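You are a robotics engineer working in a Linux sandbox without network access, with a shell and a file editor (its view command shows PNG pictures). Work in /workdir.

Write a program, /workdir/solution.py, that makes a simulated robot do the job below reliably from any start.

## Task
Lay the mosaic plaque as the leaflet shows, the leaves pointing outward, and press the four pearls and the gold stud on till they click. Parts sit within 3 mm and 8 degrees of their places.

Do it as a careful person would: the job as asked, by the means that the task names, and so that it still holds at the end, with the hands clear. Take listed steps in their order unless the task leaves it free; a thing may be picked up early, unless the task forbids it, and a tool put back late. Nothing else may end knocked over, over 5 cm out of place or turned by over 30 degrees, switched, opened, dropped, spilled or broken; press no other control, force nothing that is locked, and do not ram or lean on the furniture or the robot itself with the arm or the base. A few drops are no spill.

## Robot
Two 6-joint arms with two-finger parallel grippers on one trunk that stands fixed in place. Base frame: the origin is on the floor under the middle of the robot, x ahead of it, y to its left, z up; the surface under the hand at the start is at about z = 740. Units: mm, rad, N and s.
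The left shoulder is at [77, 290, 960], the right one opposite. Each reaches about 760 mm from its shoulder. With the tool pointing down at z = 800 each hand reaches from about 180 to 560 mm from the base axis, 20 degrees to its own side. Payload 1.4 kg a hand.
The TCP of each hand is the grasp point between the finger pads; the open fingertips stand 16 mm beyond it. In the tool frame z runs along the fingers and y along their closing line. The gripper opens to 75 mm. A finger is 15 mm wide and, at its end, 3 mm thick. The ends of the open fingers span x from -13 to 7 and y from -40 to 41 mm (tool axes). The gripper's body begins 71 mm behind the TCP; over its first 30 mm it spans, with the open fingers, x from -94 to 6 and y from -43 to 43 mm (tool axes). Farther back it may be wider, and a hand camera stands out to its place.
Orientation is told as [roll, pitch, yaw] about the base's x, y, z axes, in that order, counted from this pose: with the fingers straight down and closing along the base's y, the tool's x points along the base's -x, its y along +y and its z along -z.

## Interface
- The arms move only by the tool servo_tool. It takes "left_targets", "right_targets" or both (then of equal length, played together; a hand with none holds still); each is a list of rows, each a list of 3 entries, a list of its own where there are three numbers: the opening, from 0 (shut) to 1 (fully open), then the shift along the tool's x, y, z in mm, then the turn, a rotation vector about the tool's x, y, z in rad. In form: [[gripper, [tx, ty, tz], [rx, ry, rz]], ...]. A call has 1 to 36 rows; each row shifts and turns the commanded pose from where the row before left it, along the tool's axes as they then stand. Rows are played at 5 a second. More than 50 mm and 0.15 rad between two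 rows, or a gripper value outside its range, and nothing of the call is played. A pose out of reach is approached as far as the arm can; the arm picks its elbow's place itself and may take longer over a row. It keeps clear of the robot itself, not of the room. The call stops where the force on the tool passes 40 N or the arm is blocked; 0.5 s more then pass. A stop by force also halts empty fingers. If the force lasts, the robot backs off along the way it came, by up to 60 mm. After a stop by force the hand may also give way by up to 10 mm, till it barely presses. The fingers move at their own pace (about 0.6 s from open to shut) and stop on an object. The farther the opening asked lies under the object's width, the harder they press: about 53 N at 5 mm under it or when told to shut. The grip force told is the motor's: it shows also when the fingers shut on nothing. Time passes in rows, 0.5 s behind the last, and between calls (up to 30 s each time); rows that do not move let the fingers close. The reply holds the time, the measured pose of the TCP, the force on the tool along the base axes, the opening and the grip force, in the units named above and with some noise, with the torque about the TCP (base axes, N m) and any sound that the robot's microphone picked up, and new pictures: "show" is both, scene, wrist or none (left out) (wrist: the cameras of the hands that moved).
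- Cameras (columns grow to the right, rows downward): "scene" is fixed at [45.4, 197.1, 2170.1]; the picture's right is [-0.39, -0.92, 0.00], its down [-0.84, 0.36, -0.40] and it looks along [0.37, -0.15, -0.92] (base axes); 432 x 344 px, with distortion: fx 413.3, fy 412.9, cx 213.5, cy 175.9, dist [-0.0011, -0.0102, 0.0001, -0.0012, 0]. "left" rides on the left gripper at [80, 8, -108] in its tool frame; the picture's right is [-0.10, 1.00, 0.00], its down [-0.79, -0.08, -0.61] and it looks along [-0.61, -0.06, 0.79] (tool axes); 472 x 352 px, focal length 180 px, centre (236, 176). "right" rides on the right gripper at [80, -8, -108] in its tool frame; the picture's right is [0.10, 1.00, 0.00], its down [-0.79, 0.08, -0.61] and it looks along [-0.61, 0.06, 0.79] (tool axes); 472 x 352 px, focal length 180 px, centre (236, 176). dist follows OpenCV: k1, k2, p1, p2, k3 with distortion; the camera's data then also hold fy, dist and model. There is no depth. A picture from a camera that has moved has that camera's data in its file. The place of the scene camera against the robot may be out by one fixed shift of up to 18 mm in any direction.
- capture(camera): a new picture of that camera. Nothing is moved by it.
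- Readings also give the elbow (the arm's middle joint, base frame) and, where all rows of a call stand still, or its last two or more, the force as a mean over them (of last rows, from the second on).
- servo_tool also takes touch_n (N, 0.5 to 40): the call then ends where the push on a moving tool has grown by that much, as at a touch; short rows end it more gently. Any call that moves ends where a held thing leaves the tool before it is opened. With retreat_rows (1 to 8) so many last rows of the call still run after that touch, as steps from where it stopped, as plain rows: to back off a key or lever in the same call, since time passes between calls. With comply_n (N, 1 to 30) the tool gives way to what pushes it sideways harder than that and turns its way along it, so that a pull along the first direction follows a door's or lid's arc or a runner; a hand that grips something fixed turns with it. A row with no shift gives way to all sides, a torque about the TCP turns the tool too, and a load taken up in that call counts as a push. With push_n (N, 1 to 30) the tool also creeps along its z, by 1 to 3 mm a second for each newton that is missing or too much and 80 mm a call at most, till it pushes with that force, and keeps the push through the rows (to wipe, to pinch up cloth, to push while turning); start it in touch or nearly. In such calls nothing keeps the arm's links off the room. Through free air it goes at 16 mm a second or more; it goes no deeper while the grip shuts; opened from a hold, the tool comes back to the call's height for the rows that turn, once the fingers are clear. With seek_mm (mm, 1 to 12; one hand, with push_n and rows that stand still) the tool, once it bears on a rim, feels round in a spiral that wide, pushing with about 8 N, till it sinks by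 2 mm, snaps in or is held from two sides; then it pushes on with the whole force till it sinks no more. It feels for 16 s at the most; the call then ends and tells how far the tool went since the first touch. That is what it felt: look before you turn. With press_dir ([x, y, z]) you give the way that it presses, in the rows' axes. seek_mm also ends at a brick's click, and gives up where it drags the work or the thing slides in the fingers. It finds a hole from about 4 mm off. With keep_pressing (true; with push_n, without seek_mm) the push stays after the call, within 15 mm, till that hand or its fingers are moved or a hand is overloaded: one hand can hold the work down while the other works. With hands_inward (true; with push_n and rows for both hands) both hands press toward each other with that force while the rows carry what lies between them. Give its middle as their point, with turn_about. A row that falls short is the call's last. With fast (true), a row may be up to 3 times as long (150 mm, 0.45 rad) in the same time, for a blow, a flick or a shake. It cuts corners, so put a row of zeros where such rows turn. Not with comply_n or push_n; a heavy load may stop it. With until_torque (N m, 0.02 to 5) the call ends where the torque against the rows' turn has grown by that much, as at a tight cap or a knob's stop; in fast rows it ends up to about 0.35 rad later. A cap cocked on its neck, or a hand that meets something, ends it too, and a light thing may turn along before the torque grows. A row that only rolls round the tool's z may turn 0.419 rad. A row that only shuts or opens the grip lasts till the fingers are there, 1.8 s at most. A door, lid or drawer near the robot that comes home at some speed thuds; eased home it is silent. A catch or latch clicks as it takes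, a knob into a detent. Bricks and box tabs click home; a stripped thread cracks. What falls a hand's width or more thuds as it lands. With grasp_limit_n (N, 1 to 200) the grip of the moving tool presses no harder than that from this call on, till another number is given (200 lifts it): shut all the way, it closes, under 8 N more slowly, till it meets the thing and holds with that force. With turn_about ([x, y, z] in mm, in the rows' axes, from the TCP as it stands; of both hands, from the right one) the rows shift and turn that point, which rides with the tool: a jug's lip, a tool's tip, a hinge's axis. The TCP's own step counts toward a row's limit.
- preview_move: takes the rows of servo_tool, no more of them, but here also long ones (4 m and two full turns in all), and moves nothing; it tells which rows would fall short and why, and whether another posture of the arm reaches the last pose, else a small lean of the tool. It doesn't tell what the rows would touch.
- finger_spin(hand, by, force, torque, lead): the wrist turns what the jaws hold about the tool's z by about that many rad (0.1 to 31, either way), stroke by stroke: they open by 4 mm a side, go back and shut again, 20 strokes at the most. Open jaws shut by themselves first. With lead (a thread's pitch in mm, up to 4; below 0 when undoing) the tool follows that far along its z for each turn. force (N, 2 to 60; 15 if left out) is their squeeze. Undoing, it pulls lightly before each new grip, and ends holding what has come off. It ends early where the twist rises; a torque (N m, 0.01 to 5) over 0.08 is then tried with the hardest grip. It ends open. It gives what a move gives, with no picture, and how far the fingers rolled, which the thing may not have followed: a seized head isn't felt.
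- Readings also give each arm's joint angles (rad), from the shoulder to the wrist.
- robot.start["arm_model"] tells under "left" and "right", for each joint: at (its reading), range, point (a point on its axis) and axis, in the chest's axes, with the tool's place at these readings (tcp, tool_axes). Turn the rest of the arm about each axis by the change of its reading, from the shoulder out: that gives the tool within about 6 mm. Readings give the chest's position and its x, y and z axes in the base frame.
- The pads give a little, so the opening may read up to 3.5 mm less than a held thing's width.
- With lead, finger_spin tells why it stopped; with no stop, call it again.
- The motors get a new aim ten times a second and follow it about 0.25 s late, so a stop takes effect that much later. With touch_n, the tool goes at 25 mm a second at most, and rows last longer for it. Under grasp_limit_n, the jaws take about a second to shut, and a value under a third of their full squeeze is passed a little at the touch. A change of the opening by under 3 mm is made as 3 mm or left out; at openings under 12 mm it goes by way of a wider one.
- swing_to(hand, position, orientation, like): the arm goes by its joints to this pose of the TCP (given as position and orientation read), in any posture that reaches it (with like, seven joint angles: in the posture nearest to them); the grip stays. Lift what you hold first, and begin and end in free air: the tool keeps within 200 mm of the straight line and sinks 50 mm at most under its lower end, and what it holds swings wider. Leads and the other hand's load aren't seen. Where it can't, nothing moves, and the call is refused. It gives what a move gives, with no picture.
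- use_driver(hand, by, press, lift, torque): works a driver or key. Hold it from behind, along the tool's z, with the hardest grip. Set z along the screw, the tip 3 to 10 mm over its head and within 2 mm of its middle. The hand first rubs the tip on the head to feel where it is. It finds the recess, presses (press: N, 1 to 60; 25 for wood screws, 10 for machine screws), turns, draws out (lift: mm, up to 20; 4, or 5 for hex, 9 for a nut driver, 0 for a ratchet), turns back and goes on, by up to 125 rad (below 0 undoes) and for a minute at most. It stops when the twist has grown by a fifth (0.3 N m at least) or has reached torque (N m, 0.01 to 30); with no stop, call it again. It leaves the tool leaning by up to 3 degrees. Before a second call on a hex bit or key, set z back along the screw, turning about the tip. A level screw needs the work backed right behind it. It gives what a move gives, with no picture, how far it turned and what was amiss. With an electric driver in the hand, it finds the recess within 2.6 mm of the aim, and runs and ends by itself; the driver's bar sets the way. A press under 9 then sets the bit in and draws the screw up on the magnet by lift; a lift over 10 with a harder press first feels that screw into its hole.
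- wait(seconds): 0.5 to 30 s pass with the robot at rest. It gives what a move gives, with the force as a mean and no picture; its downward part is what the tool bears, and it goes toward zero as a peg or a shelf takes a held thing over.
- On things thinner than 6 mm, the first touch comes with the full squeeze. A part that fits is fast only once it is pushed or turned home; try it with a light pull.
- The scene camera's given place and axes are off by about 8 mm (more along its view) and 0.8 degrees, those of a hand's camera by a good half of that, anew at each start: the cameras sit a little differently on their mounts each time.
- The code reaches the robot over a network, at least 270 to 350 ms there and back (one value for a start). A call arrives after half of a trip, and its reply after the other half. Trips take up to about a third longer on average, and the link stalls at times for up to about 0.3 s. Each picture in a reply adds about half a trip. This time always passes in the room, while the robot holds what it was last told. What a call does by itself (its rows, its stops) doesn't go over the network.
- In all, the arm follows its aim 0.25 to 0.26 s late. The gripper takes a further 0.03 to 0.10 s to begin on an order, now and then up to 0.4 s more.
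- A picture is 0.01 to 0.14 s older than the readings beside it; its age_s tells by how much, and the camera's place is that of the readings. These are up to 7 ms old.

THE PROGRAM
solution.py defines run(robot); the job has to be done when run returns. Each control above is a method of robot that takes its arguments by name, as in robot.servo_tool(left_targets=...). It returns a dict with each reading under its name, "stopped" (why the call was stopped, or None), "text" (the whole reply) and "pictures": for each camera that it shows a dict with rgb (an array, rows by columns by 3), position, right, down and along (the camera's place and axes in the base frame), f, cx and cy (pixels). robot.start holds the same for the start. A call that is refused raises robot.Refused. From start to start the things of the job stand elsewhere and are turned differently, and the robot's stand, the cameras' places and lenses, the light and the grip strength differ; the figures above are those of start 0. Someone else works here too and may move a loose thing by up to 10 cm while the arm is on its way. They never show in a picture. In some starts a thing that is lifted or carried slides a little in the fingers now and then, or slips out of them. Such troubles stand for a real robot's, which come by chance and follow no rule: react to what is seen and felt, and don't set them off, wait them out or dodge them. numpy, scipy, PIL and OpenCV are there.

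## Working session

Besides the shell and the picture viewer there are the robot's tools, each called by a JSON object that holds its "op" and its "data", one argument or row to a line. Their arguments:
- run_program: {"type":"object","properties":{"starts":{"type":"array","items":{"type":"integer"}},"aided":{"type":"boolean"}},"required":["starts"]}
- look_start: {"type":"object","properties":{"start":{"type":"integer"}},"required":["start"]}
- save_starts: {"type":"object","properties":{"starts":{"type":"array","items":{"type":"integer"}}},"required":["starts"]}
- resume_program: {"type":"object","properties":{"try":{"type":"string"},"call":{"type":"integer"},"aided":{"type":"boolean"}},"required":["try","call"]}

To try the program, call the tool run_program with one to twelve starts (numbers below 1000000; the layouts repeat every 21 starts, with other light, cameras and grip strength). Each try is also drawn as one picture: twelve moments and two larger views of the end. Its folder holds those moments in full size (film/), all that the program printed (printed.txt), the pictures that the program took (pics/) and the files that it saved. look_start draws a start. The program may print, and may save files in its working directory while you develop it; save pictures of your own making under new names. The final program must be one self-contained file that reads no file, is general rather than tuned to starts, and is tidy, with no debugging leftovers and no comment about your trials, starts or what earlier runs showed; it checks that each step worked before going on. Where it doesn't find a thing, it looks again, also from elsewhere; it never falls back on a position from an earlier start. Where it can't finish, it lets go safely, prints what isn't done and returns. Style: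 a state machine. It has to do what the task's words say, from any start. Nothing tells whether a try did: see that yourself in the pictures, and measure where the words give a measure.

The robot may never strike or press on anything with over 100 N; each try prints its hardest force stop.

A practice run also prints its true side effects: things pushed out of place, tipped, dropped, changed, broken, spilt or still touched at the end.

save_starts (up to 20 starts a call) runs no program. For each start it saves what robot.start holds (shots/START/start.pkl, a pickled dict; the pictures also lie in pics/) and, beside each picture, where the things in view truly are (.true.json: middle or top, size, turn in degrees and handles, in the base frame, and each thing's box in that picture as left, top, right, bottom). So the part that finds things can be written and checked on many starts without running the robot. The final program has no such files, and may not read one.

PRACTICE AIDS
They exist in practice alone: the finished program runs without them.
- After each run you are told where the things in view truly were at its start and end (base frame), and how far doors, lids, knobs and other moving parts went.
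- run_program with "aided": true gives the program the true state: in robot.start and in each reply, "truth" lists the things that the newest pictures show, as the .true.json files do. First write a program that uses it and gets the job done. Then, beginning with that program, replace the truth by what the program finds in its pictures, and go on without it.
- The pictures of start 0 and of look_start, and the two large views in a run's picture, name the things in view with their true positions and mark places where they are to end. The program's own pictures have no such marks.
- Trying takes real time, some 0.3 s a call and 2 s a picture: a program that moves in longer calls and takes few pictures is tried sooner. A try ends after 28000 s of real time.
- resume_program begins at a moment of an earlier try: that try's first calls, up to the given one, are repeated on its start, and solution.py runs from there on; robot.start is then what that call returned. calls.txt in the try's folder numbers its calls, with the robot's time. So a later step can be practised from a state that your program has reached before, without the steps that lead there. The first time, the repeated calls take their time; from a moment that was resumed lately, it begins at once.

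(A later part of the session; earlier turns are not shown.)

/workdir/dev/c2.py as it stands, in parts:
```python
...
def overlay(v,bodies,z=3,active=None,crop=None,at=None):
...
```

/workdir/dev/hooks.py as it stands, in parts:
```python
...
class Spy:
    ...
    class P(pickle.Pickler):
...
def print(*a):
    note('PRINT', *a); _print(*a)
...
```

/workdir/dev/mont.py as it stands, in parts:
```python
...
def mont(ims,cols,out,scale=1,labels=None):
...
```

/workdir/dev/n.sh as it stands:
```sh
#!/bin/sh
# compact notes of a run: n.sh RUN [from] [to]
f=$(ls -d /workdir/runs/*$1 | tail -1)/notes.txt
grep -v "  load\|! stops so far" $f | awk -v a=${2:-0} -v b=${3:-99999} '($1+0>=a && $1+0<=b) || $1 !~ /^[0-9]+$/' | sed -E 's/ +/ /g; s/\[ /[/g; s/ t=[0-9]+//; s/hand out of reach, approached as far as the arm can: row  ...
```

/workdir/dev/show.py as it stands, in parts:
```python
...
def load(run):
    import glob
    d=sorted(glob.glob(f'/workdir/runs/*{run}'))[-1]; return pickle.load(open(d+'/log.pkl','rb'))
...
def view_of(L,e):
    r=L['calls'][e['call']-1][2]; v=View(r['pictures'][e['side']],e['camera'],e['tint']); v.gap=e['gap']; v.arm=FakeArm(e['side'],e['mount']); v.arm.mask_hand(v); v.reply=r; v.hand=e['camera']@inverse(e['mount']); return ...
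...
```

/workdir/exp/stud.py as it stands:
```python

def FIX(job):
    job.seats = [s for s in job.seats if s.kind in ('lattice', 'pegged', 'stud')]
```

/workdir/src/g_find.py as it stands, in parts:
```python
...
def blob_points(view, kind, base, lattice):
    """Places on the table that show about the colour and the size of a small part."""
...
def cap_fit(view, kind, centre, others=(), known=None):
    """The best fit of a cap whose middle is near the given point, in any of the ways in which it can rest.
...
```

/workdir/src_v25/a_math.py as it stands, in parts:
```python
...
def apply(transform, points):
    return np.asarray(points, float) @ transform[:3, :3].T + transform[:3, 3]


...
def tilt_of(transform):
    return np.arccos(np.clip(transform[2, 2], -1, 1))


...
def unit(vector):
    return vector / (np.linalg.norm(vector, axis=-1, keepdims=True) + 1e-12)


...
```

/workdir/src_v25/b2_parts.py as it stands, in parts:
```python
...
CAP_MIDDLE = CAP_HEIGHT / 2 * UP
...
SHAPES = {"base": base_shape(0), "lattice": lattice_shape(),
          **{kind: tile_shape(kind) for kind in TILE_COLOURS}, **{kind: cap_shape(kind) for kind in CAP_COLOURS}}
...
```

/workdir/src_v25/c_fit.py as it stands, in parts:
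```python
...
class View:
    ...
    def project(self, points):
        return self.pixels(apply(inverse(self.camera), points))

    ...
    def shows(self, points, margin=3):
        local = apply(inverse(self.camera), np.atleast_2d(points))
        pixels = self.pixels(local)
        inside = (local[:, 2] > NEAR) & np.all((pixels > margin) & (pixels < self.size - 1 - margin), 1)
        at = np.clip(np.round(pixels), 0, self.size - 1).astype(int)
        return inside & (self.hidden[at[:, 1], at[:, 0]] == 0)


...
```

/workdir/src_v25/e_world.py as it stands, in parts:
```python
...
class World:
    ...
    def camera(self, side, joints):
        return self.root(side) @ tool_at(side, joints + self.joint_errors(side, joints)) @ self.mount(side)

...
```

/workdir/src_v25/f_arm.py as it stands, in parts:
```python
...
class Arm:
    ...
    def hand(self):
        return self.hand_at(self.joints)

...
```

{"op": "run_program", "data": {
  "starts": [0,2,5,7,9,14,18,22]
}}

```text
start 0: the program ran to its end; ended at 1853 s after 403 calls; force stops 0; side effects: none; picture: runs/026_start0/film.png
truly, at the start (base frame, mm): plaque base middle [494.0, 46.0, 755.0], turned -89.0 degrees; mosaic lattice middle [595.0, 290.0, 762.0], turned -90.0 degrees; daisy tile middle [419.0, -119.0, 754.0], turned 130.0 degrees; daisy tile middle [461.0, -283.0, 756.0], turned 0.0 degrees; daisy tile middle [704.0, -292.0, 753.0], turned 47.0 degrees; daisy tile middle [593.0, -151.0, 756.0], turned -7.0 degrees; leaf tile middle [286.0, -273.0, 748.0], turned 44.0 degrees; leaf tile middle [527.0, -349.0, 756.0], turned -92.0 degrees; leaf tile middle [593.0, -283.0, 756.0], turned -85.0 degrees; leaf tile middle [659.0, -217.0, 756.0], turned -95.0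 degrees; clover tile middle [461.0, -217.0, 756.0], turned -84.0 degrees; clover tile middle [403.0, -364.0, 748.0], turned -62.0 degrees; clover tile middle [693.0, -106.0, 753.0], turned 46.0 degrees; clover tile middle [664.0, -390.0, 755.0], turned 114.0 degrees; pegged tile middle [527.0, -283.0, 760.0], turned -91.0 degrees; corner pearl middle [478.0, 376.0, 755.0], turned 25.0 degrees
truly, at the end (base frame, mm): plaque base middle [494.0, 46.0, 755.0], turned -89.0 degrees; mosaic lattice middle [494.0, 46.0, 760.0], turned -179.0 degrees; daisy tile middle [464.0, 75.0, 766.0], turned 91.0 degrees; daisy tile middle [465.0, 16.0, 766.0], turned 1.0 degrees; daisy tile middle [523.0, 76.0, 766.0], turned -179.0 degrees; daisy tile middle [524.0, 17.0, 766.0], turned 1.0 degrees; leaf tile middle [435.0, 45.0, 766.0], turned 91.0 degrees; leaf tile middle [495.0, -13.0, 766.0], turned -179.0 degrees; leaf tile middle [493.0, 105.0, 766.0], turned 1.0 degrees; leaf tile middle [553.0, 47.0, 766.0], turned -89.0 degrees; clover tile middle [435.0, -14.0, 766.0], turned -89.0 degrees; clover tile middle [554.0, -12.0, 766.0], turned 1.0 degrees; clover tile middle [433.0, 105.0, 766.0], turned 91.0 degrees; clover tile middle [552.0, 106.0, 766.0], turned -179.0 degrees; pegged tile middle [494.0, 46.0, 770.0], turned 1.0 degrees; corner pearl middle [577.0, -35.0, 771.0], turned -20.0 degrees
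carry: injected drop
carry: injected drop
insert: the pegged does not go in
carry: injected drop
insert: the leaf seems to have slipped
carry: injected drop
set_down: injected drop
grasp: the leaf has gone out of sight
carry: injected drop
grasp: the leaf has gone out of sight
insert: the leaf does not go in
grasp: the clover has gone out of sight
The plaque is laid.
calls 403 views 283 cpu 130

start 2: the program ran to its end; ended at 1656 s after 359 calls; force stops 0; side effects: none; picture: runs/026_start2/film.png
truly, at the start (base frame, mm): plaque base middle [407.0, 136.0, 755.0], turned 102.0 degrees; mosaic lattice middle [545.0, 390.0, 762.0], turned -90.0 degrees; daisy tile middle [477.0, -117.0, 756.0], turned 7.0 degrees; daisy tile middle [411.0, -183.0, 756.0], turned 0.0 degrees; daisy tile middle [596.0, -265.0, 756.0], turned -4.0 degrees; daisy tile middle [543.0, -51.0, 756.0], turned -7.0 degrees; leaf tile middle [368.0, -43.0, 754.0], turned -149.0 degrees; leaf tile middle [493.0, -257.0, 756.0], turned -83.0 degrees; leaf tile middle [543.0, -183.0, 756.0], turned -85.0 degrees; leaf tile middle [624.0, -109.0, 756.0], turned -164.0 degrees; clover tile middle [275.0, -126.0, 748.0], turned -139.0 degrees; clover tile middle [411.0, -249.0, 756.0], turned -179.0 degrees; clover tile middle [477.0, -51.0, 756.0], turned -84.0 degrees; clover tile middle [543.0, -117.0, 756.0], turned 180.0 degrees; pegged tile middle [629.0, -187.0, 760.0], turned 104.0 degrees; corner pearl middle [428.0, 454.0, 755.0], turned -165.0 degrees
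truly, at the end (base frame, mm): plaque base middle [407.0, 136.0, 755.0], turned 102.0 degrees; mosaic lattice middle [407.0, 136.0, 760.0], turned -168.0 degrees; daisy tile middle [430.0, 171.0, 766.0], turned -78.0 degrees; daisy tile middle [384.0, 100.0, 766.0], turned 12.0 degrees; daisy tile middle [372.0, 158.0, 766.0], turned 12.0 degrees; daisy tile middle [442.0, 113.0, 766.0], turned 12.0 degrees; leaf tile middle [465.0, 148.0, 766.0], turned -78.0 degrees; leaf tile middle [394.0, 194.0, 766.0], turned 12.0 degrees; leaf tile middle [348.0, 123.0, 766.0], turned 102.0 degrees; leaf tile middle [419.0, 78.0, 766.0], turned -168.0 degrees; clover tile middle [336.0, 181.0, 766.0], turned 12.0 degrees; clover tile middle [361.0, 65.0, 766.0], turned -168.0 degrees; clover tile middle [452.0, 206.0, 766.0], turned -78.0 degrees; clover tile middle [477.0, 90.0, 766.0], turned -168.0 degrees; pegged tile middle [407.0, 136.0, 770.0], turned 102.0 degrees; corner pearl middle [504.0, 72.0, 771.0], turned 142.0 degrees
carry: injected drop
grasp: the fingers do not get down beside the pearl
grasp: the fingers do not get down beside the pearl
grasp: the fingers do not get down beside the pearl
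grasp: the fingers do not get down beside the pearl
grasp: the fingers do not get down beside the pearl
grasp: the fingers do not get down beside the pearl
grasp: the fingers do not get down beside the pearl
grasp: the fingers do not get down beside the pearl
grasp: the fingers do not get down beside the pearl
carry: injected drop
insert: the daisy seems to have slipped
carry: injected drop
set_down: injected drop
set_down: injected drop
carry: injected drop
The plaque is laid.
calls 359 views 253 cpu 122

start 5: the program ran to its end; ended at 1316 s after 274 calls; force stops 0; side effects: none; picture: runs/026_start5/film.png
truly, at the start (base frame, mm): plaque base middle [415.0, -10.0, 755.0], turned -179.0 degrees; mosaic lattice middle [545.0, 240.0, 762.0], turned -90.0 degrees; daisy tile middle [477.0, -267.0, 756.0], turned 7.0 degrees; daisy tile middle [411.0, -333.0, 756.0], turned 0.0 degrees; daisy tile middle [525.0, -411.0, 756.0], turned 46.0 degrees; daisy tile middle [624.0, -432.0, 756.0], turned -93.0 degrees; leaf tile middle [259.0, -191.0, 748.0], turned 117.0 degrees; leaf tile middle [655.0, -346.0, 753.0], turned -109.0 degrees; leaf tile middle [543.0, -333.0, 756.0], turned -85.0 degrees; leaf tile middle [627.0, -261.0, 756.0], turned -84.0 degrees; clover tile middle [411.0, -267.0, 756.0], turned -84.0 degrees; clover tile middle [395.0, -423.0, 756.0], turned 135.0 degrees; clover tile middle [477.0, -201.0, 756.0], turned -84.0 degrees; clover tile middle [543.0, -267.0, 756.0], turned 180.0 degrees; pegged tile middle [338.0, -314.0, 752.0], turned -179.0 degrees; corner pearl middle [408.0, 318.0, 755.0], turned 180.0 degrees
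truly, at the end (base frame, mm): plaque base middle [415.0, -10.0, 755.0], turned -179.0 degrees; mosaic lattice middle [415.0, -10.0, 760.0], turned 1.0 degrees; daisy tile middle [446.0, -39.0, 766.0], turned 1.0 degrees; daisy tile middle [386.0, -40.0, 766.0], turned 1.0 degrees; daisy tile middle [444.0, 21.0, 766.0], turned 91.0 degrees; daisy tile middle [385.0, 19.0, 766.0], turned 1.0 degrees; leaf tile middle [356.0, -11.0, 766.0], turned 91.0 degrees; leaf tile middle [417.0, -69.0, 766.0], turned -179.0 degrees; leaf tile middle [475.0, -8.0, 766.0], turned -89.0 degrees; leaf tile middle [414.0, 50.0, 766.0], turned 1.0 degrees; clover tile middle [357.0, -70.0, 766.0], turned 1.0 degrees; clover tile middle [355.0, 48.0, 766.0], turned -179.0 degrees; clover tile middle [476.0, -68.0, 766.0], turned -89.0 degrees; clover tile middle [473.0, 51.0, 766.0], turned -179.0 degrees; pegged tile middle [415.0, -9.0, 770.0], turned -179.0 degrees; corner pearl middle [495.0, 74.0, 771.0], turned 139.0 degrees
carry: injected drop
carry: injected drop
carry: injected drop
grasp: the grasp missed the leaf
approach: the leaf is not where it was
grasp: the right arm stopped: stopped in row 4 (right hand): the held thing left the tool; the commanded pose is now the measured one
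The plaque is laid.
calls 274 views 193 cpu 93

start 7: the program ran to its end; ended at 1191 s after 263 calls; force stops 0; side effects: none; picture: runs/026_start7/film.png
truly, at the start (base frame, mm): plaque base middle [394.0, 47.0, 755.0], turned -3.0 degrees; mosaic lattice middle [597.0, 287.0, 762.0], turned -89.0 degrees; daisy tile middle [527.0, -217.0, 756.0], turned 7.0 degrees; daisy tile middle [386.0, -312.0, 748.0], turned 112.0 degrees; daisy tile middle [593.0, -349.0, 756.0], turned 8.0 degrees; daisy tile middle [625.0, -143.0, 756.0], turned 87.0 degrees; leaf tile middle [317.0, -124.0, 748.0], turned 51.0 degrees; leaf tile middle [681.0, -295.0, 756.0], turned -105.0 degrees; leaf tile middle [593.0, -283.0, 756.0], turned -85.0 degrees; leaf tile middle [692.0, -216.0, 756.0], turned -71.0 degrees; clover tile middle [344.0, -237.0, 748.0], turned 170.0 degrees; clover tile middle [501.0, -358.0, 756.0], turned -122.0 degrees; clover tile middle [527.0, -151.0, 756.0], turned -84.0 degrees; clover tile middle [593.0, -217.0, 756.0], turned 180.0 degrees; pegged tile middle [527.0, -283.0, 760.0], turned -91.0 degrees; corner pearl middle [473.0, 375.0, 755.0], turned -106.0 degrees
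truly, at the end (base frame, mm): plaque base middle [394.0, 47.0, 755.0], turned -3.0 degrees; mosaic lattice middle [394.0, 48.0, 760.0], turned -93.0 degrees; daisy tile middle [422.0, 16.0, 766.0], turned -3.0 degrees; daisy tile middle [363.0, 19.0, 766.0], turned 177.0 degrees; daisy tile middle [425.0, 75.0, 766.0], turned 87.0 degrees; daisy tile middle [365.0, 78.0, 766.0], turned 87.0 degrees; leaf tile middle [396.0, 106.0, 766.0], turned -3.0 degrees; leaf tile middle [391.0, -12.0, 766.0], turned 177.0 degrees; leaf tile middle [453.0, 44.0, 766.0], turned -93.0 degrees; leaf tile middle [334.0, 50.0, 766.0], turned 87.0 degrees; clover tile middle [331.0, -9.0, 766.0], turned 177.0 degrees; clover tile middle [450.0, -15.0, 766.0], turned -93.0 degrees; clover tile middle [456.0, 104.0, 766.0], turned -93.0 degrees; clover tile middle [337.0, 109.0, 766.0], turned 178.0 degrees; pegged tile middle [394.0, 48.0, 770.0], turned -2.0 degrees; corner pearl middle [316.0, 133.0, 771.0], turned -149.0 degrees
carry: injected drop
carry: injected drop
carry: injected drop
carry: injected drop
carry: injected drop
carry: injected drop
The plaque is laid.
calls 263 views 176 cpu 76

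start 9: the program ran to its end; ended at 1245 s after 256 calls; force stops 0; side effects: none; picture: runs/026_start9/film.png
truly, at the start (base frame, mm): plaque base middle [440.0, 33.0, 755.0], turned 178.0 degrees; mosaic lattice middle [587.0, 287.0, 762.0], turned -91.0 degrees; daisy tile middle [536.0, -218.0, 756.0], turned 8.0 degrees; daisy tile middle [472.0, -286.0, 756.0], turned 2.0 degrees; daisy tile middle [595.0, -370.0, 756.0], turned 174.0 degrees; daisy tile middle [607.0, -128.0, 756.0], turned 74.0 degrees; leaf tile middle [352.0, -150.0, 748.0], turned -48.0 degrees; leaf tile middle [677.0, -313.0, 756.0], turned 35.0 degrees; leaf tile middle [386.0, -273.0, 748.0], turned 133.0 degrees; leaf tile middle [668.0, -215.0, 756.0], turned -94.0 degrees; clover tile middle [470.0, -220.0, 756.0], turned -83.0 degrees; clover tile middle [513.0, -363.0, 756.0], turned 52.0 degrees; clover tile middle [535.0, -152.0, 756.0], turned -82.0 degrees; clover tile middle [602.0, -217.0, 756.0], turned -179.0 degrees; pegged tile middle [396.0, -356.0, 752.0], turned -176.0 degrees; corner pearl middle [451.0, 366.0, 755.0], turned 179.0 degrees
truly, at the end (base frame, mm): plaque base middle [440.0, 33.0, 755.0], turned 178.0 degrees; mosaic lattice middle [440.0, 33.0, 760.0], turned -92.0 degrees; daisy tile middle [468.0, 1.0, 766.0], turned -2.0 degrees; daisy tile middle [419.0, -111.0, 752.0], turned -64.0 degrees; daisy tile middle [411.0, 63.0, 766.0], turned -92.0 degrees; daisy tile middle [470.0, 62.0, 766.0], turned -2.0 degrees; leaf tile middle [352.0, -150.0, 748.0], turned -48.0 degrees; leaf tile middle [677.0, -313.0, 756.0], turned 35.0 degrees; leaf tile middle [386.0, -273.0, 748.0], turned 133.0 degrees; leaf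 tile middle [668.0, -215.0, 756.0], turned -94.0 degrees; clover tile middle [470.0, -220.0, 756.0], turned -83.0 degrees; clover tile middle [513.0, -363.0, 756.0], turned 52.0 degrees; clover tile middle [535.0, -152.0, 756.0], turned -82.0 degrees; pegged tile middle [440.0, 32.0, 770.0], turned -92.0 degrees; corner pearl middle [519.0, -52.0, 771.0], turned 139.0 degrees; corner pearl middle [525.0, 112.0, 771.0], turned 140.0 degrees
press: the pearl did not click on
carry: injected drop
carry: injected drop
carry: injected drop
carry: injected drop
Not laid: daisy, leaf, leaf, leaf, leaf, clover, clover, clover, clover, stud
calls 256 views 183 cpu 75

start 14: the program ran to its end; ended at 1560 s after 322 calls; force stops 0; side effects: none; picture: runs/026_start14/film.png
truly, at the start (base frame, mm): plaque base middle [501.0, 28.0, 755.0], turned -8.0 degrees; mosaic lattice middle [595.0, 290.0, 762.0], turned -90.0 degrees; daisy tile middle [527.0, -217.0, 756.0], turned 7.0 degrees; daisy tile middle [386.0, -290.0, 748.0], turned -106.0 degrees; daisy tile middle [591.0, -321.0, 756.0], turned -3.0 degrees; daisy tile middle [593.0, -151.0, 756.0], turned -7.0 degrees; leaf tile middle [461.0, -151.0, 756.0], turned -178.0 degrees; leaf tile middle [527.0, -349.0, 756.0], turned -92.0 degrees; leaf tile middle [688.0, -370.0, 756.0], turned 12.0 degrees; leaf tile middle [659.0, -217.0, 756.0], turned -95.0 degrees; clover tile middle [332.0, -172.0, 748.0], turned 87.0 degrees; clover tile middle [413.0, -360.0, 753.0], turned 174.0 degrees; clover tile middle [527.0, -151.0, 756.0], turned -84.0 degrees; clover tile middle [593.0, -217.0, 756.0], turned 180.0 degrees; pegged tile middle [527.0, -283.0, 760.0], turned -91.0 degrees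; corner pearl middle [458.0, 368.0, 755.0], turned 180.0 degrees
truly, at the end (base frame, mm): plaque base middle [502.0, 28.0, 755.0], turned -8.0 degrees; mosaic lattice middle [502.0, 28.0, 760.0], turned -98.0 degrees; daisy tile middle [527.0, -217.0, 756.0], turned 7.0 degrees; daisy tile middle [386.0, -290.0, 748.0], turned -106.0 degrees; daisy tile middle [591.0, -321.0, 756.0], turned -3.0 degrees; daisy tile middle [593.0, -151.0, 756.0], turned -7.0 degrees; leaf tile middle [461.0, -151.0, 756.0], turned -178.0 degrees; leaf tile middle [527.0, -349.0, 756.0], turned -92.0 degrees; leaf tile middle [688.0, -370.0, 756.0], turned 12.0 degrees; leaf tile middle [659.0, -217.0, 756.0], turned -95.0 degrees; clover tile middle [332.0, -172.0, 748.0], turned 87.0 degrees; clover tile middle [413.0, -360.0, 753.0], turned 174.0 degrees; clover tile middle [527.0, -151.0, 756.0], turned -84.0 degrees; clover tile middle [593.0, -217.0, 756.0], turned 180.0 degrees; corner pearl middle [409.0, -41.0, 771.0], turned -21.0 degrees; corner pearl middle [571.0, -65.0, 771.0], turned 130.0 degrees
carry: injected drop
carry: injected drop
carry: injected drop
carry: injected drop
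set_down: injected drop
approach: the pearl is not where it was
approach: the pearl is not where it was
insert: the pearl does not go in
approach: the pearl is not where it was
approach: the pearl is not where it was
approach: the pearl is not where it was
approach: the pearl is not where it was
approach: the pearl is not where it was
approach: the pearl is not where it was
approach: the pearl is not where it was
approach: the pearl is not where it was
Not laid: pearl, pegged, daisy, daisy, daisy, daisy, leaf, leaf, leaf, leaf, clover, clover, clover, clover, stud
calls 322 views 207 cpu 118

start 18: the program ran to its end; ended at 1216 s after 269 calls; force stops 0; side effects: none; picture: runs/026_start18/film.png
truly, at the start (base frame, mm): plaque base middle [461.0, 48.0, 755.0], turned -3.0 degrees; mosaic lattice middle [590.0, 287.0, 762.0], turned -89.0 degrees; daisy tile middle [527.0, -217.0, 756.0], turned 7.0 degrees; daisy tile middle [444.0, -245.0, 756.0], turned -163.0 degrees; daisy tile middle [607.0, -374.0, 756.0], turned 15.0 degrees; daisy tile middle [603.0, -126.0, 756.0], turned 124.0 degrees; leaf tile middle [461.0, -151.0, 756.0], turned -178.0 degrees; leaf tile middle [527.0, -349.0, 756.0], turned -92.0 degrees; leaf tile middle [705.0, -288.0, 753.0], turned 154.0 degrees; leaf tile middle [659.0, -217.0, 756.0], turned -95.0 degrees; clover tile middle [355.0, -129.0, 748.0], turned -34.0 degrees; clover tile middle [391.0, -369.0, 748.0], turned -170.0 degrees; clover tile middle [527.0, -151.0, 756.0], turned -84.0 degrees; clover tile middle [593.0, -217.0, 756.0], turned 180.0 degrees; pegged tile middle [527.0, -283.0, 760.0], turned -91.0 degrees; corner pearl middle [468.0, 373.0, 755.0], turned 49.0 degrees
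truly, at the end (base frame, mm): plaque base middle [461.0, 47.0, 755.0], turned -3.0 degrees; mosaic lattice middle [461.0, 48.0, 760.0], turned -93.0 degrees; daisy tile middle [489.0, 16.0, 766.0], turned -3.0 degrees; daisy tile middle [430.0, 19.0, 766.0], turned -93.0 degrees; daisy tile middle [492.0, 76.0, 766.0], turned 87.0 degrees; daisy tile middle [433.0, 79.0, 766.0], turned 177.0 degrees; leaf tile middle [458.0, -12.0, 766.0], turned 177.0 degrees; leaf tile middle [520.0, 45.0, 766.0], turned -93.0 degrees; leaf tile middle [402.0, 50.0, 766.0], turned 87.0 degrees; leaf tile middle [464.0, 107.0, 766.0], turned -3.0 degrees; clover tile middle [399.0, -9.0, 766.0], turned -3.0 degrees; clover tile middle [404.0, 110.0, 766.0], turned -93.0 degrees; clover tile middle [518.0, -15.0, 766.0], turned -93.0 degrees; clover tile middle [523.0, 104.0, 766.0], turned 177.0 degrees; pegged tile middle [462.0, 48.0, 770.0], turned -93.0 degrees; corner pearl middle [383.0, 133.0, 771.0], turned 13.0 degrees
approach: the pearl is not where it was
carry: injected drop
carry: injected drop
carry: injected drop
carry: injected drop
carry: injected drop
carry: injected drop
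The plaque is laid.
calls 269 views 184 cpu 77

start 22: the program ran to its end; ended at 2504 s after 541 calls; force stops 0; side effects: none; picture: runs/026_start22/film.png
truly, at the start (base frame, mm): plaque base middle [507.0, 74.0, 755.0], turned -93.0 degrees; mosaic lattice middle [593.0, 345.0, 762.0], turned -83.0 degrees; daisy tile middle [527.0, -167.0, 756.0], turned 7.0 degrees; daisy tile middle [415.0, -307.0, 753.0], turned 145.0 degrees; daisy tile middle [673.0, -270.0, 756.0], turned -114.0 degrees; daisy tile middle [593.0, -101.0, 756.0], turned -7.0 degrees; leaf tile middle [363.0, -144.0, 748.0], turned 61.0 degrees; leaf tile middle [527.0, -299.0, 756.0], turned -92.0 degrees; leaf tile middle [593.0, -233.0, 756.0], turned -85.0 degrees; leaf tile middle [669.0, -126.0, 756.0], turned -109.0 degrees; clover tile middle [461.0, -167.0, 756.0], turned -84.0 degrees; clover tile middle [350.0, -229.0, 748.0], turned 16.0 degrees; clover tile middle [527.0, -101.0, 756.0], turned -84.0 degrees; clover tile middle [593.0, -167.0, 756.0], turned 180.0 degrees; pegged tile middle [527.0, -233.0, 760.0], turned -91.0 degrees; corner pearl middle [447.0, 405.0, 755.0], turned -173.0 degrees
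truly, at the end (base frame, mm): plaque base middle [508.0, 74.0, 755.0], turned -94.0 degrees; mosaic lattice middle [508.0, 74.0, 760.0], turned -94.0 degrees; daisy tile middle [476.0, 46.0, 766.0], turned -4.0 degrees; daisy tile middle [540.0, 101.0, 766.0], turned -94.0 degrees; daisy tile middle [481.0, 106.0, 766.0], turned -94.0 degrees; daisy tile middle [536.0, 42.0, 766.0], turned -4.0 degrees; leaf tile middle [504.0, 15.0, 766.0], turned 176.0 degrees; leaf tile middle [449.0, 78.0, 766.0], turned 86.0 degrees; leaf tile middle [513.0, 133.0, 766.0], turned -4.0 degrees; leaf tile middle [567.0, 70.0, 766.0], turned -94.0 degrees; clover tile middle [453.0, 137.0, 766.0], turned -94.0 degrees; clover tile middle [571.0, 129.0, 766.0], turned 176.0 degrees; clover tile middle [444.0, 19.0, 766.0], turned -94.0 degrees; clover tile middle [563.0, 10.0, 766.0], turned 176.0 degrees; pegged tile middle [507.0, 74.0, 770.0], turned -94.0 degrees; corner pearl middle [596.0, 150.0, 771.0], turned 135.0 degrees
carry: injected drop
approach: the pearl is not where it was
carry: injected drop
carry: injected drop
grasp: the hand does not get to the pearl
approach: the pearl is not where it was
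approach: the pearl is not where it was
insert: the pearl does not go in
approach: the pearl is not where it was
approach: the pearl is not where it was
approach: the pearl is not where it was
press: the right arm stopped: stopped in row 9 (right hand): the arm was blocked (hand on something outside); the commanded pose is now the measured one
insert: the pearl does not go in
approach: the pearl is not where it was
press: the right arm stopped: stopped in row 5 (right hand): the arm was blocked (hand on something outside); the commanded pose is now the measured one
press: the right arm stopped: stopped in row 5 (right hand): the arm was blocked (hand on something outside); the commanded pose is now the measured one
set_down: the right arm stopped: stopped in row 10 (right hand): the held thing left the tool; the commanded pose is now the measured one
approach: the pearl is not where it was
approach: the pearl is not where it was
approach: the pearl is not where it was
approach: the pearl is not where it was
approach: the pearl is not where it was
set_down: injected drop
insert: the daisy seems to have slipped
set_down: injected drop
set_down: injected drop
The plaque is laid.
calls 541 views 351 cpu 183
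```

```bash
cd /workdir; for s in 9 14 22 2; do grep DROP runs/026_start$s/notes.txt | tr -s ' ' | tr '\n' ';'; echo; done; W=260 dev/n.sh 026_start14 25 260| sed -E 's/ \{[0-9]+ sits[^}]*\}//g' | head -50; python3 - <<'E'
import cv2,glob,numpy as np
ims=[cv2.imread(sorted(glob.glob(f'runs/026_start{s}/film/*'))[-1])[60:340,130:530] for s in (9,14)]
cv2.imwrite('v/a.png',cv2.resize(np.hstack(ims),None,fx=2,fy=2,interpolation=cv2.INTER_CUBIC))
E
```

```text
90 DROP pearl share 0.32 [368. 175. 796.];131 DROP daisy share 0.63 [446. -66. 803.];151 DROP daisy share 0.97 [472. 61. 791.];162 DROP daisy share 0.55 [469. 60. 803.];
40 DROP pearl share 0.21 [469. 331. 789.];49 DROP pearl share 0.39 [448. 261. 790.];68 DROP pearl share 0.56 [442. 66. 801.];90 DROP pearl share 0.01 [449. 368. 787.];103 DROP pearl share 0.72 [315. 116. 770.];
39 DROP pearl share 0.41 [454. 297. 790.];51 DROP pearl share 0.80 [429. 182. 790.];63 DROP pearl share 0.42 [448. 312. 791.];381 DROP daisy share 1.00 [302. 2. 764.];422 DROP leaf share 0.68 [344. -26. 799.];443 DROP leaf share 0.78 [307. -3. 798.];
31 DROP lattice share 0.79 [406. 145. 786.];164 DROP daisy share 0.49 [471. -32. 807.];230 DROP leaf share 0.91 [389. 197. 804.];251 DROP leaf share 0.22 [ 524. -172. 784.];277 DROP leaf share 0.48 [450. -56. 784.];305 DROP clover share 0.55 [475. 27. 801.];

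26 None: approa<27 grasp<28 carry<31 insert<32 {35 lower 0 [-0.3 0.1 4.2 0. ]} releas<35
36 lattice: approa<36 grasp<37 carry<39 {40 DROP pearl share 0.21 [469. 331. 789.]} {42 PRINT carry: injected drop} recove<42
45 pearl: find_d<45
45 pearl: approa<45 grasp<46 carry<48 {49 DROP pearl share 0.39 [448. 261. 790.]} {51 PRINT carry: injected drop} recove<51
54 pearl: find_d<54
54 pearl: approa<54 grasp<55 carry<57 insert<58 {60 lower 0 [0.3 -0.2 0.8 -0.1]} press<60 {62 ! heard: snap} releas<63
64 pearl: approa<64 grasp<65 carry<67 {68 DROP pearl share 0.56 [442. 66. 801.]} {70 PRINT carry: injected drop} recove<70
73 pearl: find_d<73
73 pearl: approa>74 grasp>75 carry>78 insert>79 {82 lower 0 [-0.3 -0.3 2. -0.1]} press>82 {83 ! heard: snap} releas>84
85 pearl: approa<86 grasp<87 carry<89 {90 DROP pearl share 0.01 [449. 368. 787.]} {92 PRINT carry: injected drop} recove<92
95 pearl: find_d<95
98 pearl: approa<98 grasp<99 carry<102 set_do<102 {103 DROP pearl share 0.72 [315. 116. 770.]} {105 PRINT set_down: injected drop} recove<105
108 pearl: find_d<108
111 pearl: approa<111 {113 PRINT approach: the pearl is not where it was} recove<113
115 pearl: approa<115 {116 PRINT approach: the pearl is not where it was} recove<116
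118 pearl: approa<118
119 pearl: approa<119
120 pearl: approa<120
121 pearl: approa<121 grasp<122 carry<125 set_do<125
129 pearl: find_d<129
129 pearl: approa>130
131 pearl: approa<132 grasp<133 carry<135 insert<136 {138 lower 0 [-0.6 0.8 7.3 0. ]} {142 lower 1 [-0.4 -0.2 2.3 -0.1]} press<143 {144 ! heard: snap} releas<145
146 pearl: approa>147
149 pearl: approa<150
151 pearl: approa>152
154 pearl: approa<155 grasp<156 carry<158 insert<159 {161 lower 0 [0.3 -1.6 8.4 -0. ]} {165 lower 1 [2.9 1. 9. -0. ]} {168 lower 2 [0.2 -2.3 8.4 -0. ]} {172 lower 3 [0. -0.3 8.5 -0.2]} {173 PRINT insert: the pearl does not go in} recove<173 carry<175 set_do<17
178 pearl: find_d<178
182 pearl: search>182
184 pearl: search<184
185 pearl: search<185
186 pearl: search<186
187 pearl: search<187
188 pearl: search<188
189 pearl: search<189
191 pearl: search>191
193 pearl: search<193
194 pearl: search<194
196 pearl: search>196
198 pearl: search<198
199 pearl: search<199
200 pearl: search<200
202 pearl: approa<203 {205 PRINT approach: the pearl is not where it was} recove<205
207 pearl: search<207
208 pearl: search<208
210 pearl: search>210
211 pearl: search>211
213 pearl: search<213
214 pearl: search<214
216 pearl: search>216
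```

View /workdir/v/a.png

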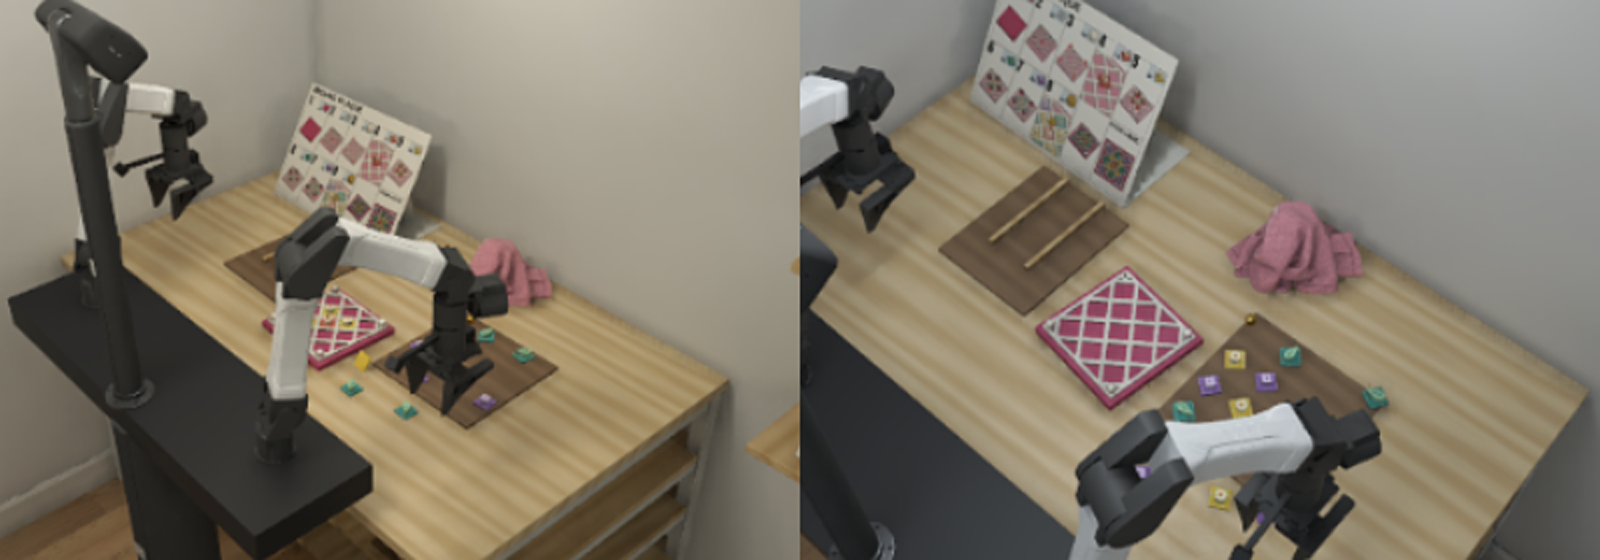

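```bash
cd /workdir/dev; cat stud.py; python3 show.py 026_start14 146:183 2.0 190; awk '$1>=144 && $1<=184' ../runs/026_start14/notes.txt | grep -E "!|PRINT"; python3 - <<'E'
from show import *
L=load('026_start14')
for e in L['views']:
    if 128<e['call']<184: print(e['call'],e['state'][:5],[(apply(P,CAP_MIDDLE).round().tolist(),round(57.3*tilt_of(P))) for k,P,s in e['parts'] if k=='pearl' and P[2,3]<760],end='; ')
E
```

```text
from show import *
L=load(sys.argv[1]); a,b=int(sys.argv[2]),int(sys.argv[3]); kind=sys.argv[4] if len(sys.argv)>4 else 'stud'
ims=[];lab=[];last=None
for e in L['views']:
    if not a<=e['call']<=b or e['state'] in ('recover','insert'): continue
    v=view_of(L,e); c=[(P,f) for k,P,f in e['parts'] if k==kind and not (abs(P[2,3]-763)<1.5 and kind=='pearl')]
    c.sort(key=lambda p:np.linalg.norm(p[0][:3,3]-v.hand[:3,3]))
    if e['load']: P,f=v.hand@e['load'][1],'L'
    elif c: P,f=c[0]; f='+' if f else '-'
    elif last is None: continue
    else: P,f=last,'?'
    last=P; m=apply(P,SHAPES[kind].middle); d=np.linalg.norm(m-v.camera[:3,3])
    if d>300 or not v.shows(m)[0] and f!='L': continue
    ims.append(overlay(v,[(SHAPES[kind],P,2)] if f!='?' else [],d/(5*SHAPES[kind].radius),crop=130,at=m)); lab.append('%d%s%s%.0f z%.0f'%(e['call'],e['state'][:2],f,57*tilt_of(P),m[2]-740))
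mont(ims,12,'v/a.png',1,lab)
144 ! heard: snap
173 PRINT insert: the pearl does not go in
129 set_d [([337.0, 178.0, 748.0], 90), ([298.0, 93.0, 743.0], 2)]; 131 appro [([337.0, 178.0, 748.0], 90), ([298.0, 93.0, 748.0], 0)]; 133 appro [([337.0, 178.0, 748.0], 90), ([299.0, 93.0, 748.0], 0)]; 134 grasp [([337.0, 178.0, 748.0], 90), ([299.0, 93.0, 748.0], 0)]; 135 grasp [([337.0, 178.0, 748.0], 90)]; 136 carry [([337.0, 178.0, 748.0], 90)]; 137 inser [([337.0, 179.0, 748.0], 90)]; 139 inser [([337.0, 179.0, 748.0], 90)]; 140 inser [([337.0, 179.0, 748.0], 90)]; 141 inser [([337.0, 179.0, 748.0], 90)]; 143 inser [([337.0, 179.0, 748.0], 90)]; 146 relea [([337.0, 179.0, 748.0], 90)]; 149 appro [([337.0, 179.0, 748.0], 90)]; 151 appro [([338.0, 181.0, 749.0], 0)]; 154 appro [([337.0, 179.0, 748.0], 90)]; 156 appro [([339.0, 183.0, 748.0], 0)]; 157 grasp [([339.0, 183.0, 748.0], 0)]; 158 grasp []; 159 carry []; 160 inser []; 162 inser []; 163 inser []; 164 inser []; 166 inser []; 167 inser []; 169 inser []; 170 inser []; 171 inser []; 173 inser []; 175 recov []; 176 set_d []; 178 set_d []; 180 find_ []; 181 find_ []; 182 find_ []; 
```

View /workdir/v/a.png

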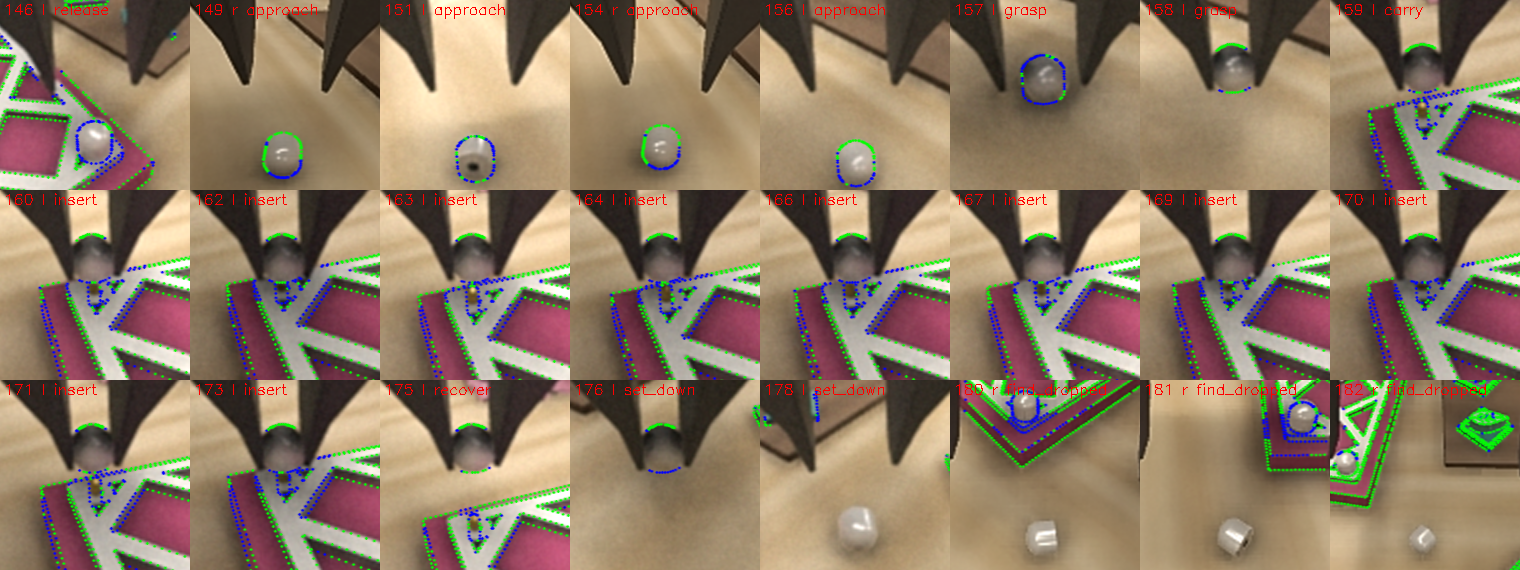

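```bash
cd /workdir/dev; cat > t85.py <<'E'
from show import *
L=load('026_start14')
V={e['call']:e for e in L['views']}
# triangulate the pearl from the logged set-down place
e=V[176]; v=view_of(L,e); p=apply(v.hand@e['load'][1],CAP_MIDDLE); p[2]=748; print(p)
ims=[];lab=[]
for c,e in V.items():
    if not (177<c<260 or c in(149,151,154,156)): continue
    q=p if c>177 else np.array([337,179,748.])
    v=view_of(L,e); d=np.linalg.norm(q-v.camera[:3,3])
    if d>300 or not v.shows(q,10)[0]: continue
    B=blob_points(v,'pearl',None,None); b=min([np.linalg.norm(np.cross(q-v.camera[:3,3],unit(x-v.camera[:3,3]))) for x in B]+[99])
    f=cap_fit(v,'pearl',q); u=v.project(apply(f.pose,CAP_MIDDLE))
    hsv=cv2.cvtColor(cv2.GaussianBlur(v.rgb,(0,0),.8),cv2.COLOR_RGB2HSV)
    r=8*v.focal/d; yy,xx=np.mgrid[:352,:472]; D=np.hypot(xx-u[0],yy-u[1])
    print(c,'d%.0f blob %.0f score %.2f n%d tilt %.0f'%(d,b,f.score,f.count,57*tilt_of(f.pose)),'sat in',np.percentile(hsv[D<.8*r,1],[20,50,80]),'out',np.median(hsv[(D>1.6*r)&(D<2.5*r),1]).round(2),'rgb',np.median(v.rgb[D<.8*r],0).round(),np.median(v.rgb[(D>1.6*r)&(D<2.5*r)],0).round())
    ims.append(overlay(v,[(SHAPES['pearl'],f.pose,1)],d/32,crop=150,at=q)); lab.append(c)
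mont(ims,10,'v/a.png',1,lab)
E
python3 t85.py
```

```text
[ 349.47 -100.76  748.  ]
149 d164 blob 4 score 0.73 n43 tilt 0 sat in [0.14 0.16 0.19] out 0.36 rgb [145. 135. 122.] [136. 117.  87.]
151 d166 blob 2 score 0.80 n55 tilt 86 sat in [0.11 0.18 0.25] out 0.31 rgb [164. 152. 138.] [182. 158. 122.]
154 d167 blob 4 score 0.70 n42 tilt 0 sat in [0.14 0.16 0.19] out 0.35 rgb [154. 144. 129.] [152. 131.  99.]
156 d163 blob 3 score 0.61 n38 tilt 0 sat in [0.09 0.11 0.14] out 0.32 rgb [187. 177. 166.] [172. 149. 115.]
178 d166 blob 3 score 0.78 n60 tilt 94 sat in [0.08 0.11 0.16] out 0.34 rgb [183. 172. 164.] [178. 153. 116.]
180 d191 blob 4 score 0.39 n17 tilt 1 sat in [0.11 0.13 0.2 ] out 0.35 rgb [179. 170. 155.] [162. 139. 105.]
181 d190 blob 4 score 0.16 n7 tilt 0 sat in [0.15 0.23 0.35] out 0.35 rgb [151. 137. 118.] [154. 130.  96.]
182 d261 blob 3 score 0.81 n43 tilt 88 sat in [0.12 0.13 0.15] out 0.34 rgb [182. 172. 158.] [162. 141. 106.]
191 d186 blob 4 score 0.24 n11 tilt 0 sat in [0.14 0.21 0.32] out 0.35 rgb [143. 130. 114.] [149. 129.  95.]
196 d245 blob 5 score 0.91 n10 tilt 120 sat in [0.11 0.16 0.22] out 0.29 rgb [114. 107.  98.] [52. 48. 40.]
202 d233 blob 4 score 0.35 n22 tilt 0 sat in [0.13 0.18 0.26] out 0.32 rgb [181. 166. 146.] [208. 182. 142.]
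205 d161 blob 3 score 0.06 n4 tilt 0 sat in [0.11 0.19 0.28] out 0.34 rgb [159. 144. 123.] [159. 137. 106.]
207 d181 blob 3 score 0.78 n212 tilt 97 sat in [0.08 0.1  0.15] out 0.34 rgb [182. 174. 165.] [164. 141. 108.]
210 d187 blob 4 score 0.27 n12 tilt 0 sat in [0.13 0.2  0.31] out 0.35 rgb [157. 144. 125.] [157. 135. 102.]
216 d207 blob 4 score 0.35 n18 tilt 1 sat in [0.12 0.16 0.25] out 0.32 rgb [191. 178. 158.] [201. 174. 136.]
220 d187 blob 4 score 0.20 n9 tilt 0 sat in [0.14 0.21 0.31] out 0.35 rgb [138. 126. 111.] [143. 121.  89.]
229 d189 blob 3 score 0.26 n12 tilt 0 sat in [0.13 0.17 0.27] out 0.35 rgb [178. 165. 148.] [175. 151. 114.]
238 d186 blob 4 score 0.27 n12 tilt 0 sat in [0.13 0.2  0.31] out 0.35 rgb [166. 154. 134.] [168. 144. 108.]
241 d221 blob 5 score 0.89 n55 tilt 88 sat in [0.11 0.13 0.18] out 0.32 rgb [216. 207. 192.] [198. 172. 132.]
244 d161 blob 3 score 0.61 n42 tilt 0 sat in [0.09 0.12 0.18] out 0.34 rgb [170. 162. 151.] [172. 148. 115.]
246 d180 blob 3 score 0.54 n31 tilt 0 sat in [0.08 0.1  0.14] out 0.34 rgb [183. 175. 166.] [167. 143. 109.]
248 d186 blob 3 score 0.88 n73 tilt 97 sat in [0.11 0.13 0.15] out 0.35 rgb [184. 174. 162.] [162. 141. 105.]
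253 d235 blob 4 score 0.76 n35 tilt 1 sat in [0.13 0.15 0.18] out 0.36 rgb [159. 149. 136.] [149. 126.  95.]
256 d165 blob 2 score 0.38 n23 tilt 0 sat in [0.09 0.14 0.2 ] out 0.33 rgb [146. 137. 127.] [157. 134. 101.]
258 d186 blob 2 score 0.55 n39 tilt 0 sat in [0.09 0.11 0.16] out 0.32 rgb [195. 186. 174.] [179. 154. 118.]
```

View /workdir/v/a.png

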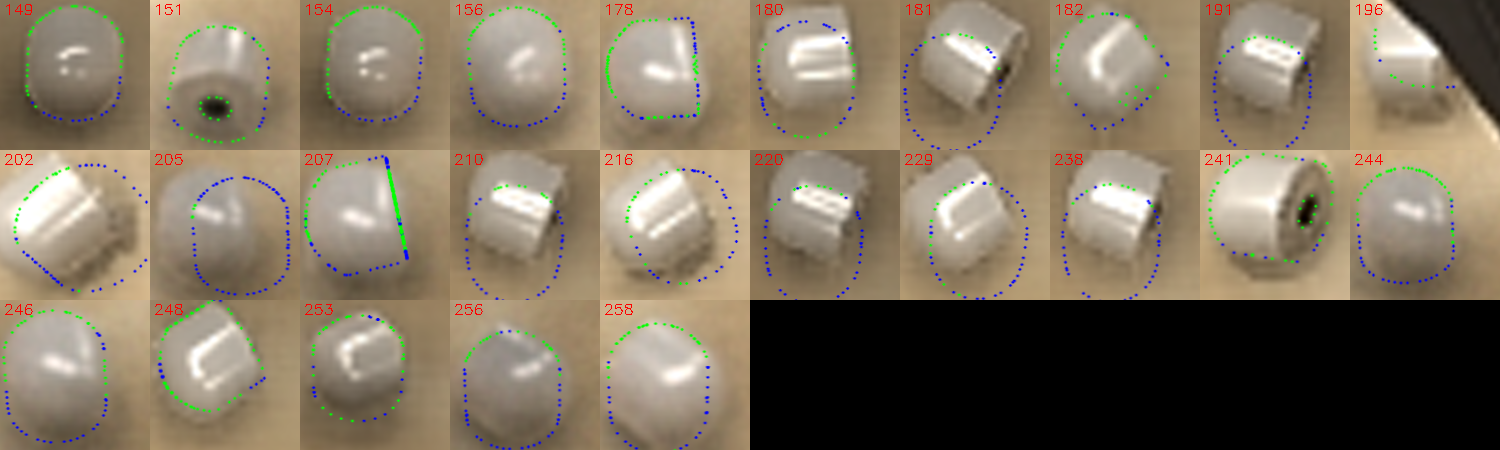

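```bash
cd /workdir/dev; cat t70.py; W=230 ./n.sh 026_start22 25 330| sed -E 's/ \{[0-9]+ sits[^}]*\}//g; s/\{[0-9]+ ! [^}]*\}//g; s/PRINT //g' | grep -v -E "^[0-9]+ pearl: (search|approa|find_d)[<>][0-9]+$" | head -40
```

```text
from show import *
import collections
def P_at(L,c,k='stud'): return [P for e in L['views'] if e['call']==c for kk,P,f in e['parts'] if kk==k][0]
def flip(P): return cap_pose(apply(P,CAP_MIDDLE),np.pi/2,np.arctan2(-P[1,2],-P[0,2]))
def inv(P): return cap_pose(np.r_[apply(P,CAP_MIDDLE)[:2],747.6],np.pi)
A=load('024_start22');B=load('024_start33')
S=[(A,42,44,P_at(A,44)),(A,51,59,P_at(A,58)),(A,63,69,flip(P_at(A,68))),(A,74,97,inv(P_at(A,96))),(A,120,124,P_at(A,124)),(A,129,133,flip(P_at(A,132))),(A,153,188,inv(P_at(A,180))),
(B,52,61,inv(P_at(B,54))),(B,102,135,inv(P_at(B,128))),(B,203,211,inv(P_at(B,210))),(B,216,224,P_at(B,224)),(B,228,230,P_at(B,230)),(B,234,237,P_at(B,237))]
T=[]
for L,a,b,P in S: T+=[(L,e,'stud',P) for e in L['views'] if a<=e['call']<=b and not e['load']]
for n in ('21','28','30','37'):
    L=load('023_start'+n)
    for e in L['views']:
        if e['state'] in ('calibrate','approach','find_dropped') and e['call']<136+300*(n!='37'):
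            T+=[(L,e,k,cap_pose(apply(P,CAP_MIDDLE),0)) for k,P,f in e['parts'] if k in CAP_COLOURS and P[2,3]<756]
G=collections.defaultdict(list); t0=time.time(); n=0
for L,e,k,P in T[:400]:
    v=view_of(L,e); t=Thing(k,P); dd=distance_to(v,t)
    if dd>280 or share_shown(v,t)<.9: continue
    s=unit(middle_of(t)-v.camera[:3,3])
    pts=[p for p in blob_points(v,k,None,None) if np.linalg.norm(np.cross(middle_of(t)-v.camera[:3,3],unit(p-v.camera[:3,3])))<9]
    key=(k,30*round(57.3*tilt_of(P)/30),'steep' if s[2]<-.95 else 'near' if dd<200 else 'far')
    if not pts: G[key].append('-'); continue
    f=cap_fit(v,k,pts[0]); n+=1
    G[key].append('l' if f.score<.7 else '.' if f.pose[:3,2]@P[:3,2]>.9 else '[%d:%d]'%(e['call'],57.3*tilt_of(f.pose)))
for k in sorted(G): print(*k,''.join(G[k]))
print((time.time()-t0)/n)

26 None: approa<27 grasp<28 carry<30 insert<31 {34 lower 0 [0.1 1.1 2. -0. ]} releas<34
35 lattice: approa<35 grasp<36 carry<38 {39 DROP pearl share 0.41 [454. 297. 790.]} {41 carry: injected drop} recove<41
44 pearl: approa<44 {45 approach: the pearl is not where it was} recove<45
47 pearl: approa<47 grasp<48 carry<50 {51 DROP pearl share 0.80 [429. 182. 790.]} {53 carry: injected drop} recove<53
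59 pearl: approa<59 grasp<60 carry<62 {63 DROP pearl share 0.42 [448. 312. 791.]} {65 carry: injected drop} recove<65
68 pearl: approa<68 grasp<69 carry<71 insert<72 {74 lower 0 [0.7 -0.8 7.5 0. ]} {77 lower 1 [1.7 0.5 1.9 -0. ]} press<77  releas<79
80 pearl: approa<80 grasp<81 carry<83 insert<84 {86 lower 0 [0.5 0.2 0.2 -0.1]} press<86  releas<88
89 pearl: approa<89 grasp<90 carry<92 insert<93 {95 lower 0 [0.3 0.2 2. 0.1]} press<95  releas<97
98 pearl: approa<98 grasp<99 {102 grasp: the hand does not get to the pearl} recove<102
104 pearl: approa<104 grasp<105 carry<109 set_do<109
117 pearl: approa<117 {118 approach: the pearl is not where it was} recove<118
156 pearl: approa>157 {159 approach: the pearl is not where it was} recove>159
161 pearl: approa>161 grasp>162 carry>164 insert>165 {167 lower 0 [0. -1.5 6. -0.1]} {170 lower 1 [0.4 -0.5 6.5 -0.2]} {174 lower 2 [-1.4 -3.5 5.6 -0. ]} {178 lower 3 [0.9 -0.7 5.8 -0.1]} {179 insert: the pearl does not go i
186 pearl: approa>187 {189 approach: the pearl is not where it was} recove>189
191 pearl: approa>191 {192 approach: the pearl is not where it was} recove>192
196 pearl: approa>197 {199 approach: the pearl is not where it was} recove>199
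201 pearl: approa>201 grasp>202 carry>204 insert>206 {208 lower 0 [2.4 0.6 6. -0.2]} {211 lower 1 [0.8 1. 5.8 -0.1]} {214 lower 2 [5.4 -1.2 2. -0.3]} press>214 {217 ! stopped in row 9 (right hand): the arm was blocked (hand on som
244 pearl: approa>244 {246 approach: the pearl is not where it was} recove>246
270 pearl: approa>270 grasp>271 carry>273 insert>274 {276 lower 0 [-0.2 -3.2 -1.3 -0.2]} press>276  {280 press: the right arm stopped: sto
297 pearl: approa>297 grasp>298 carry>300 set_do>300
308 pearl: approa>308 {309 approach: the pearl is not where it was} recove>309
311 pearl: approa>311 {312 approach: the pearl is not where it was} recove>312
319 pearl: approa>320 {322 approach: the pearl is not where it was} recove>322
327 pearl: approa>328 {330 approach: the pearl is not where it was} recove>330
```

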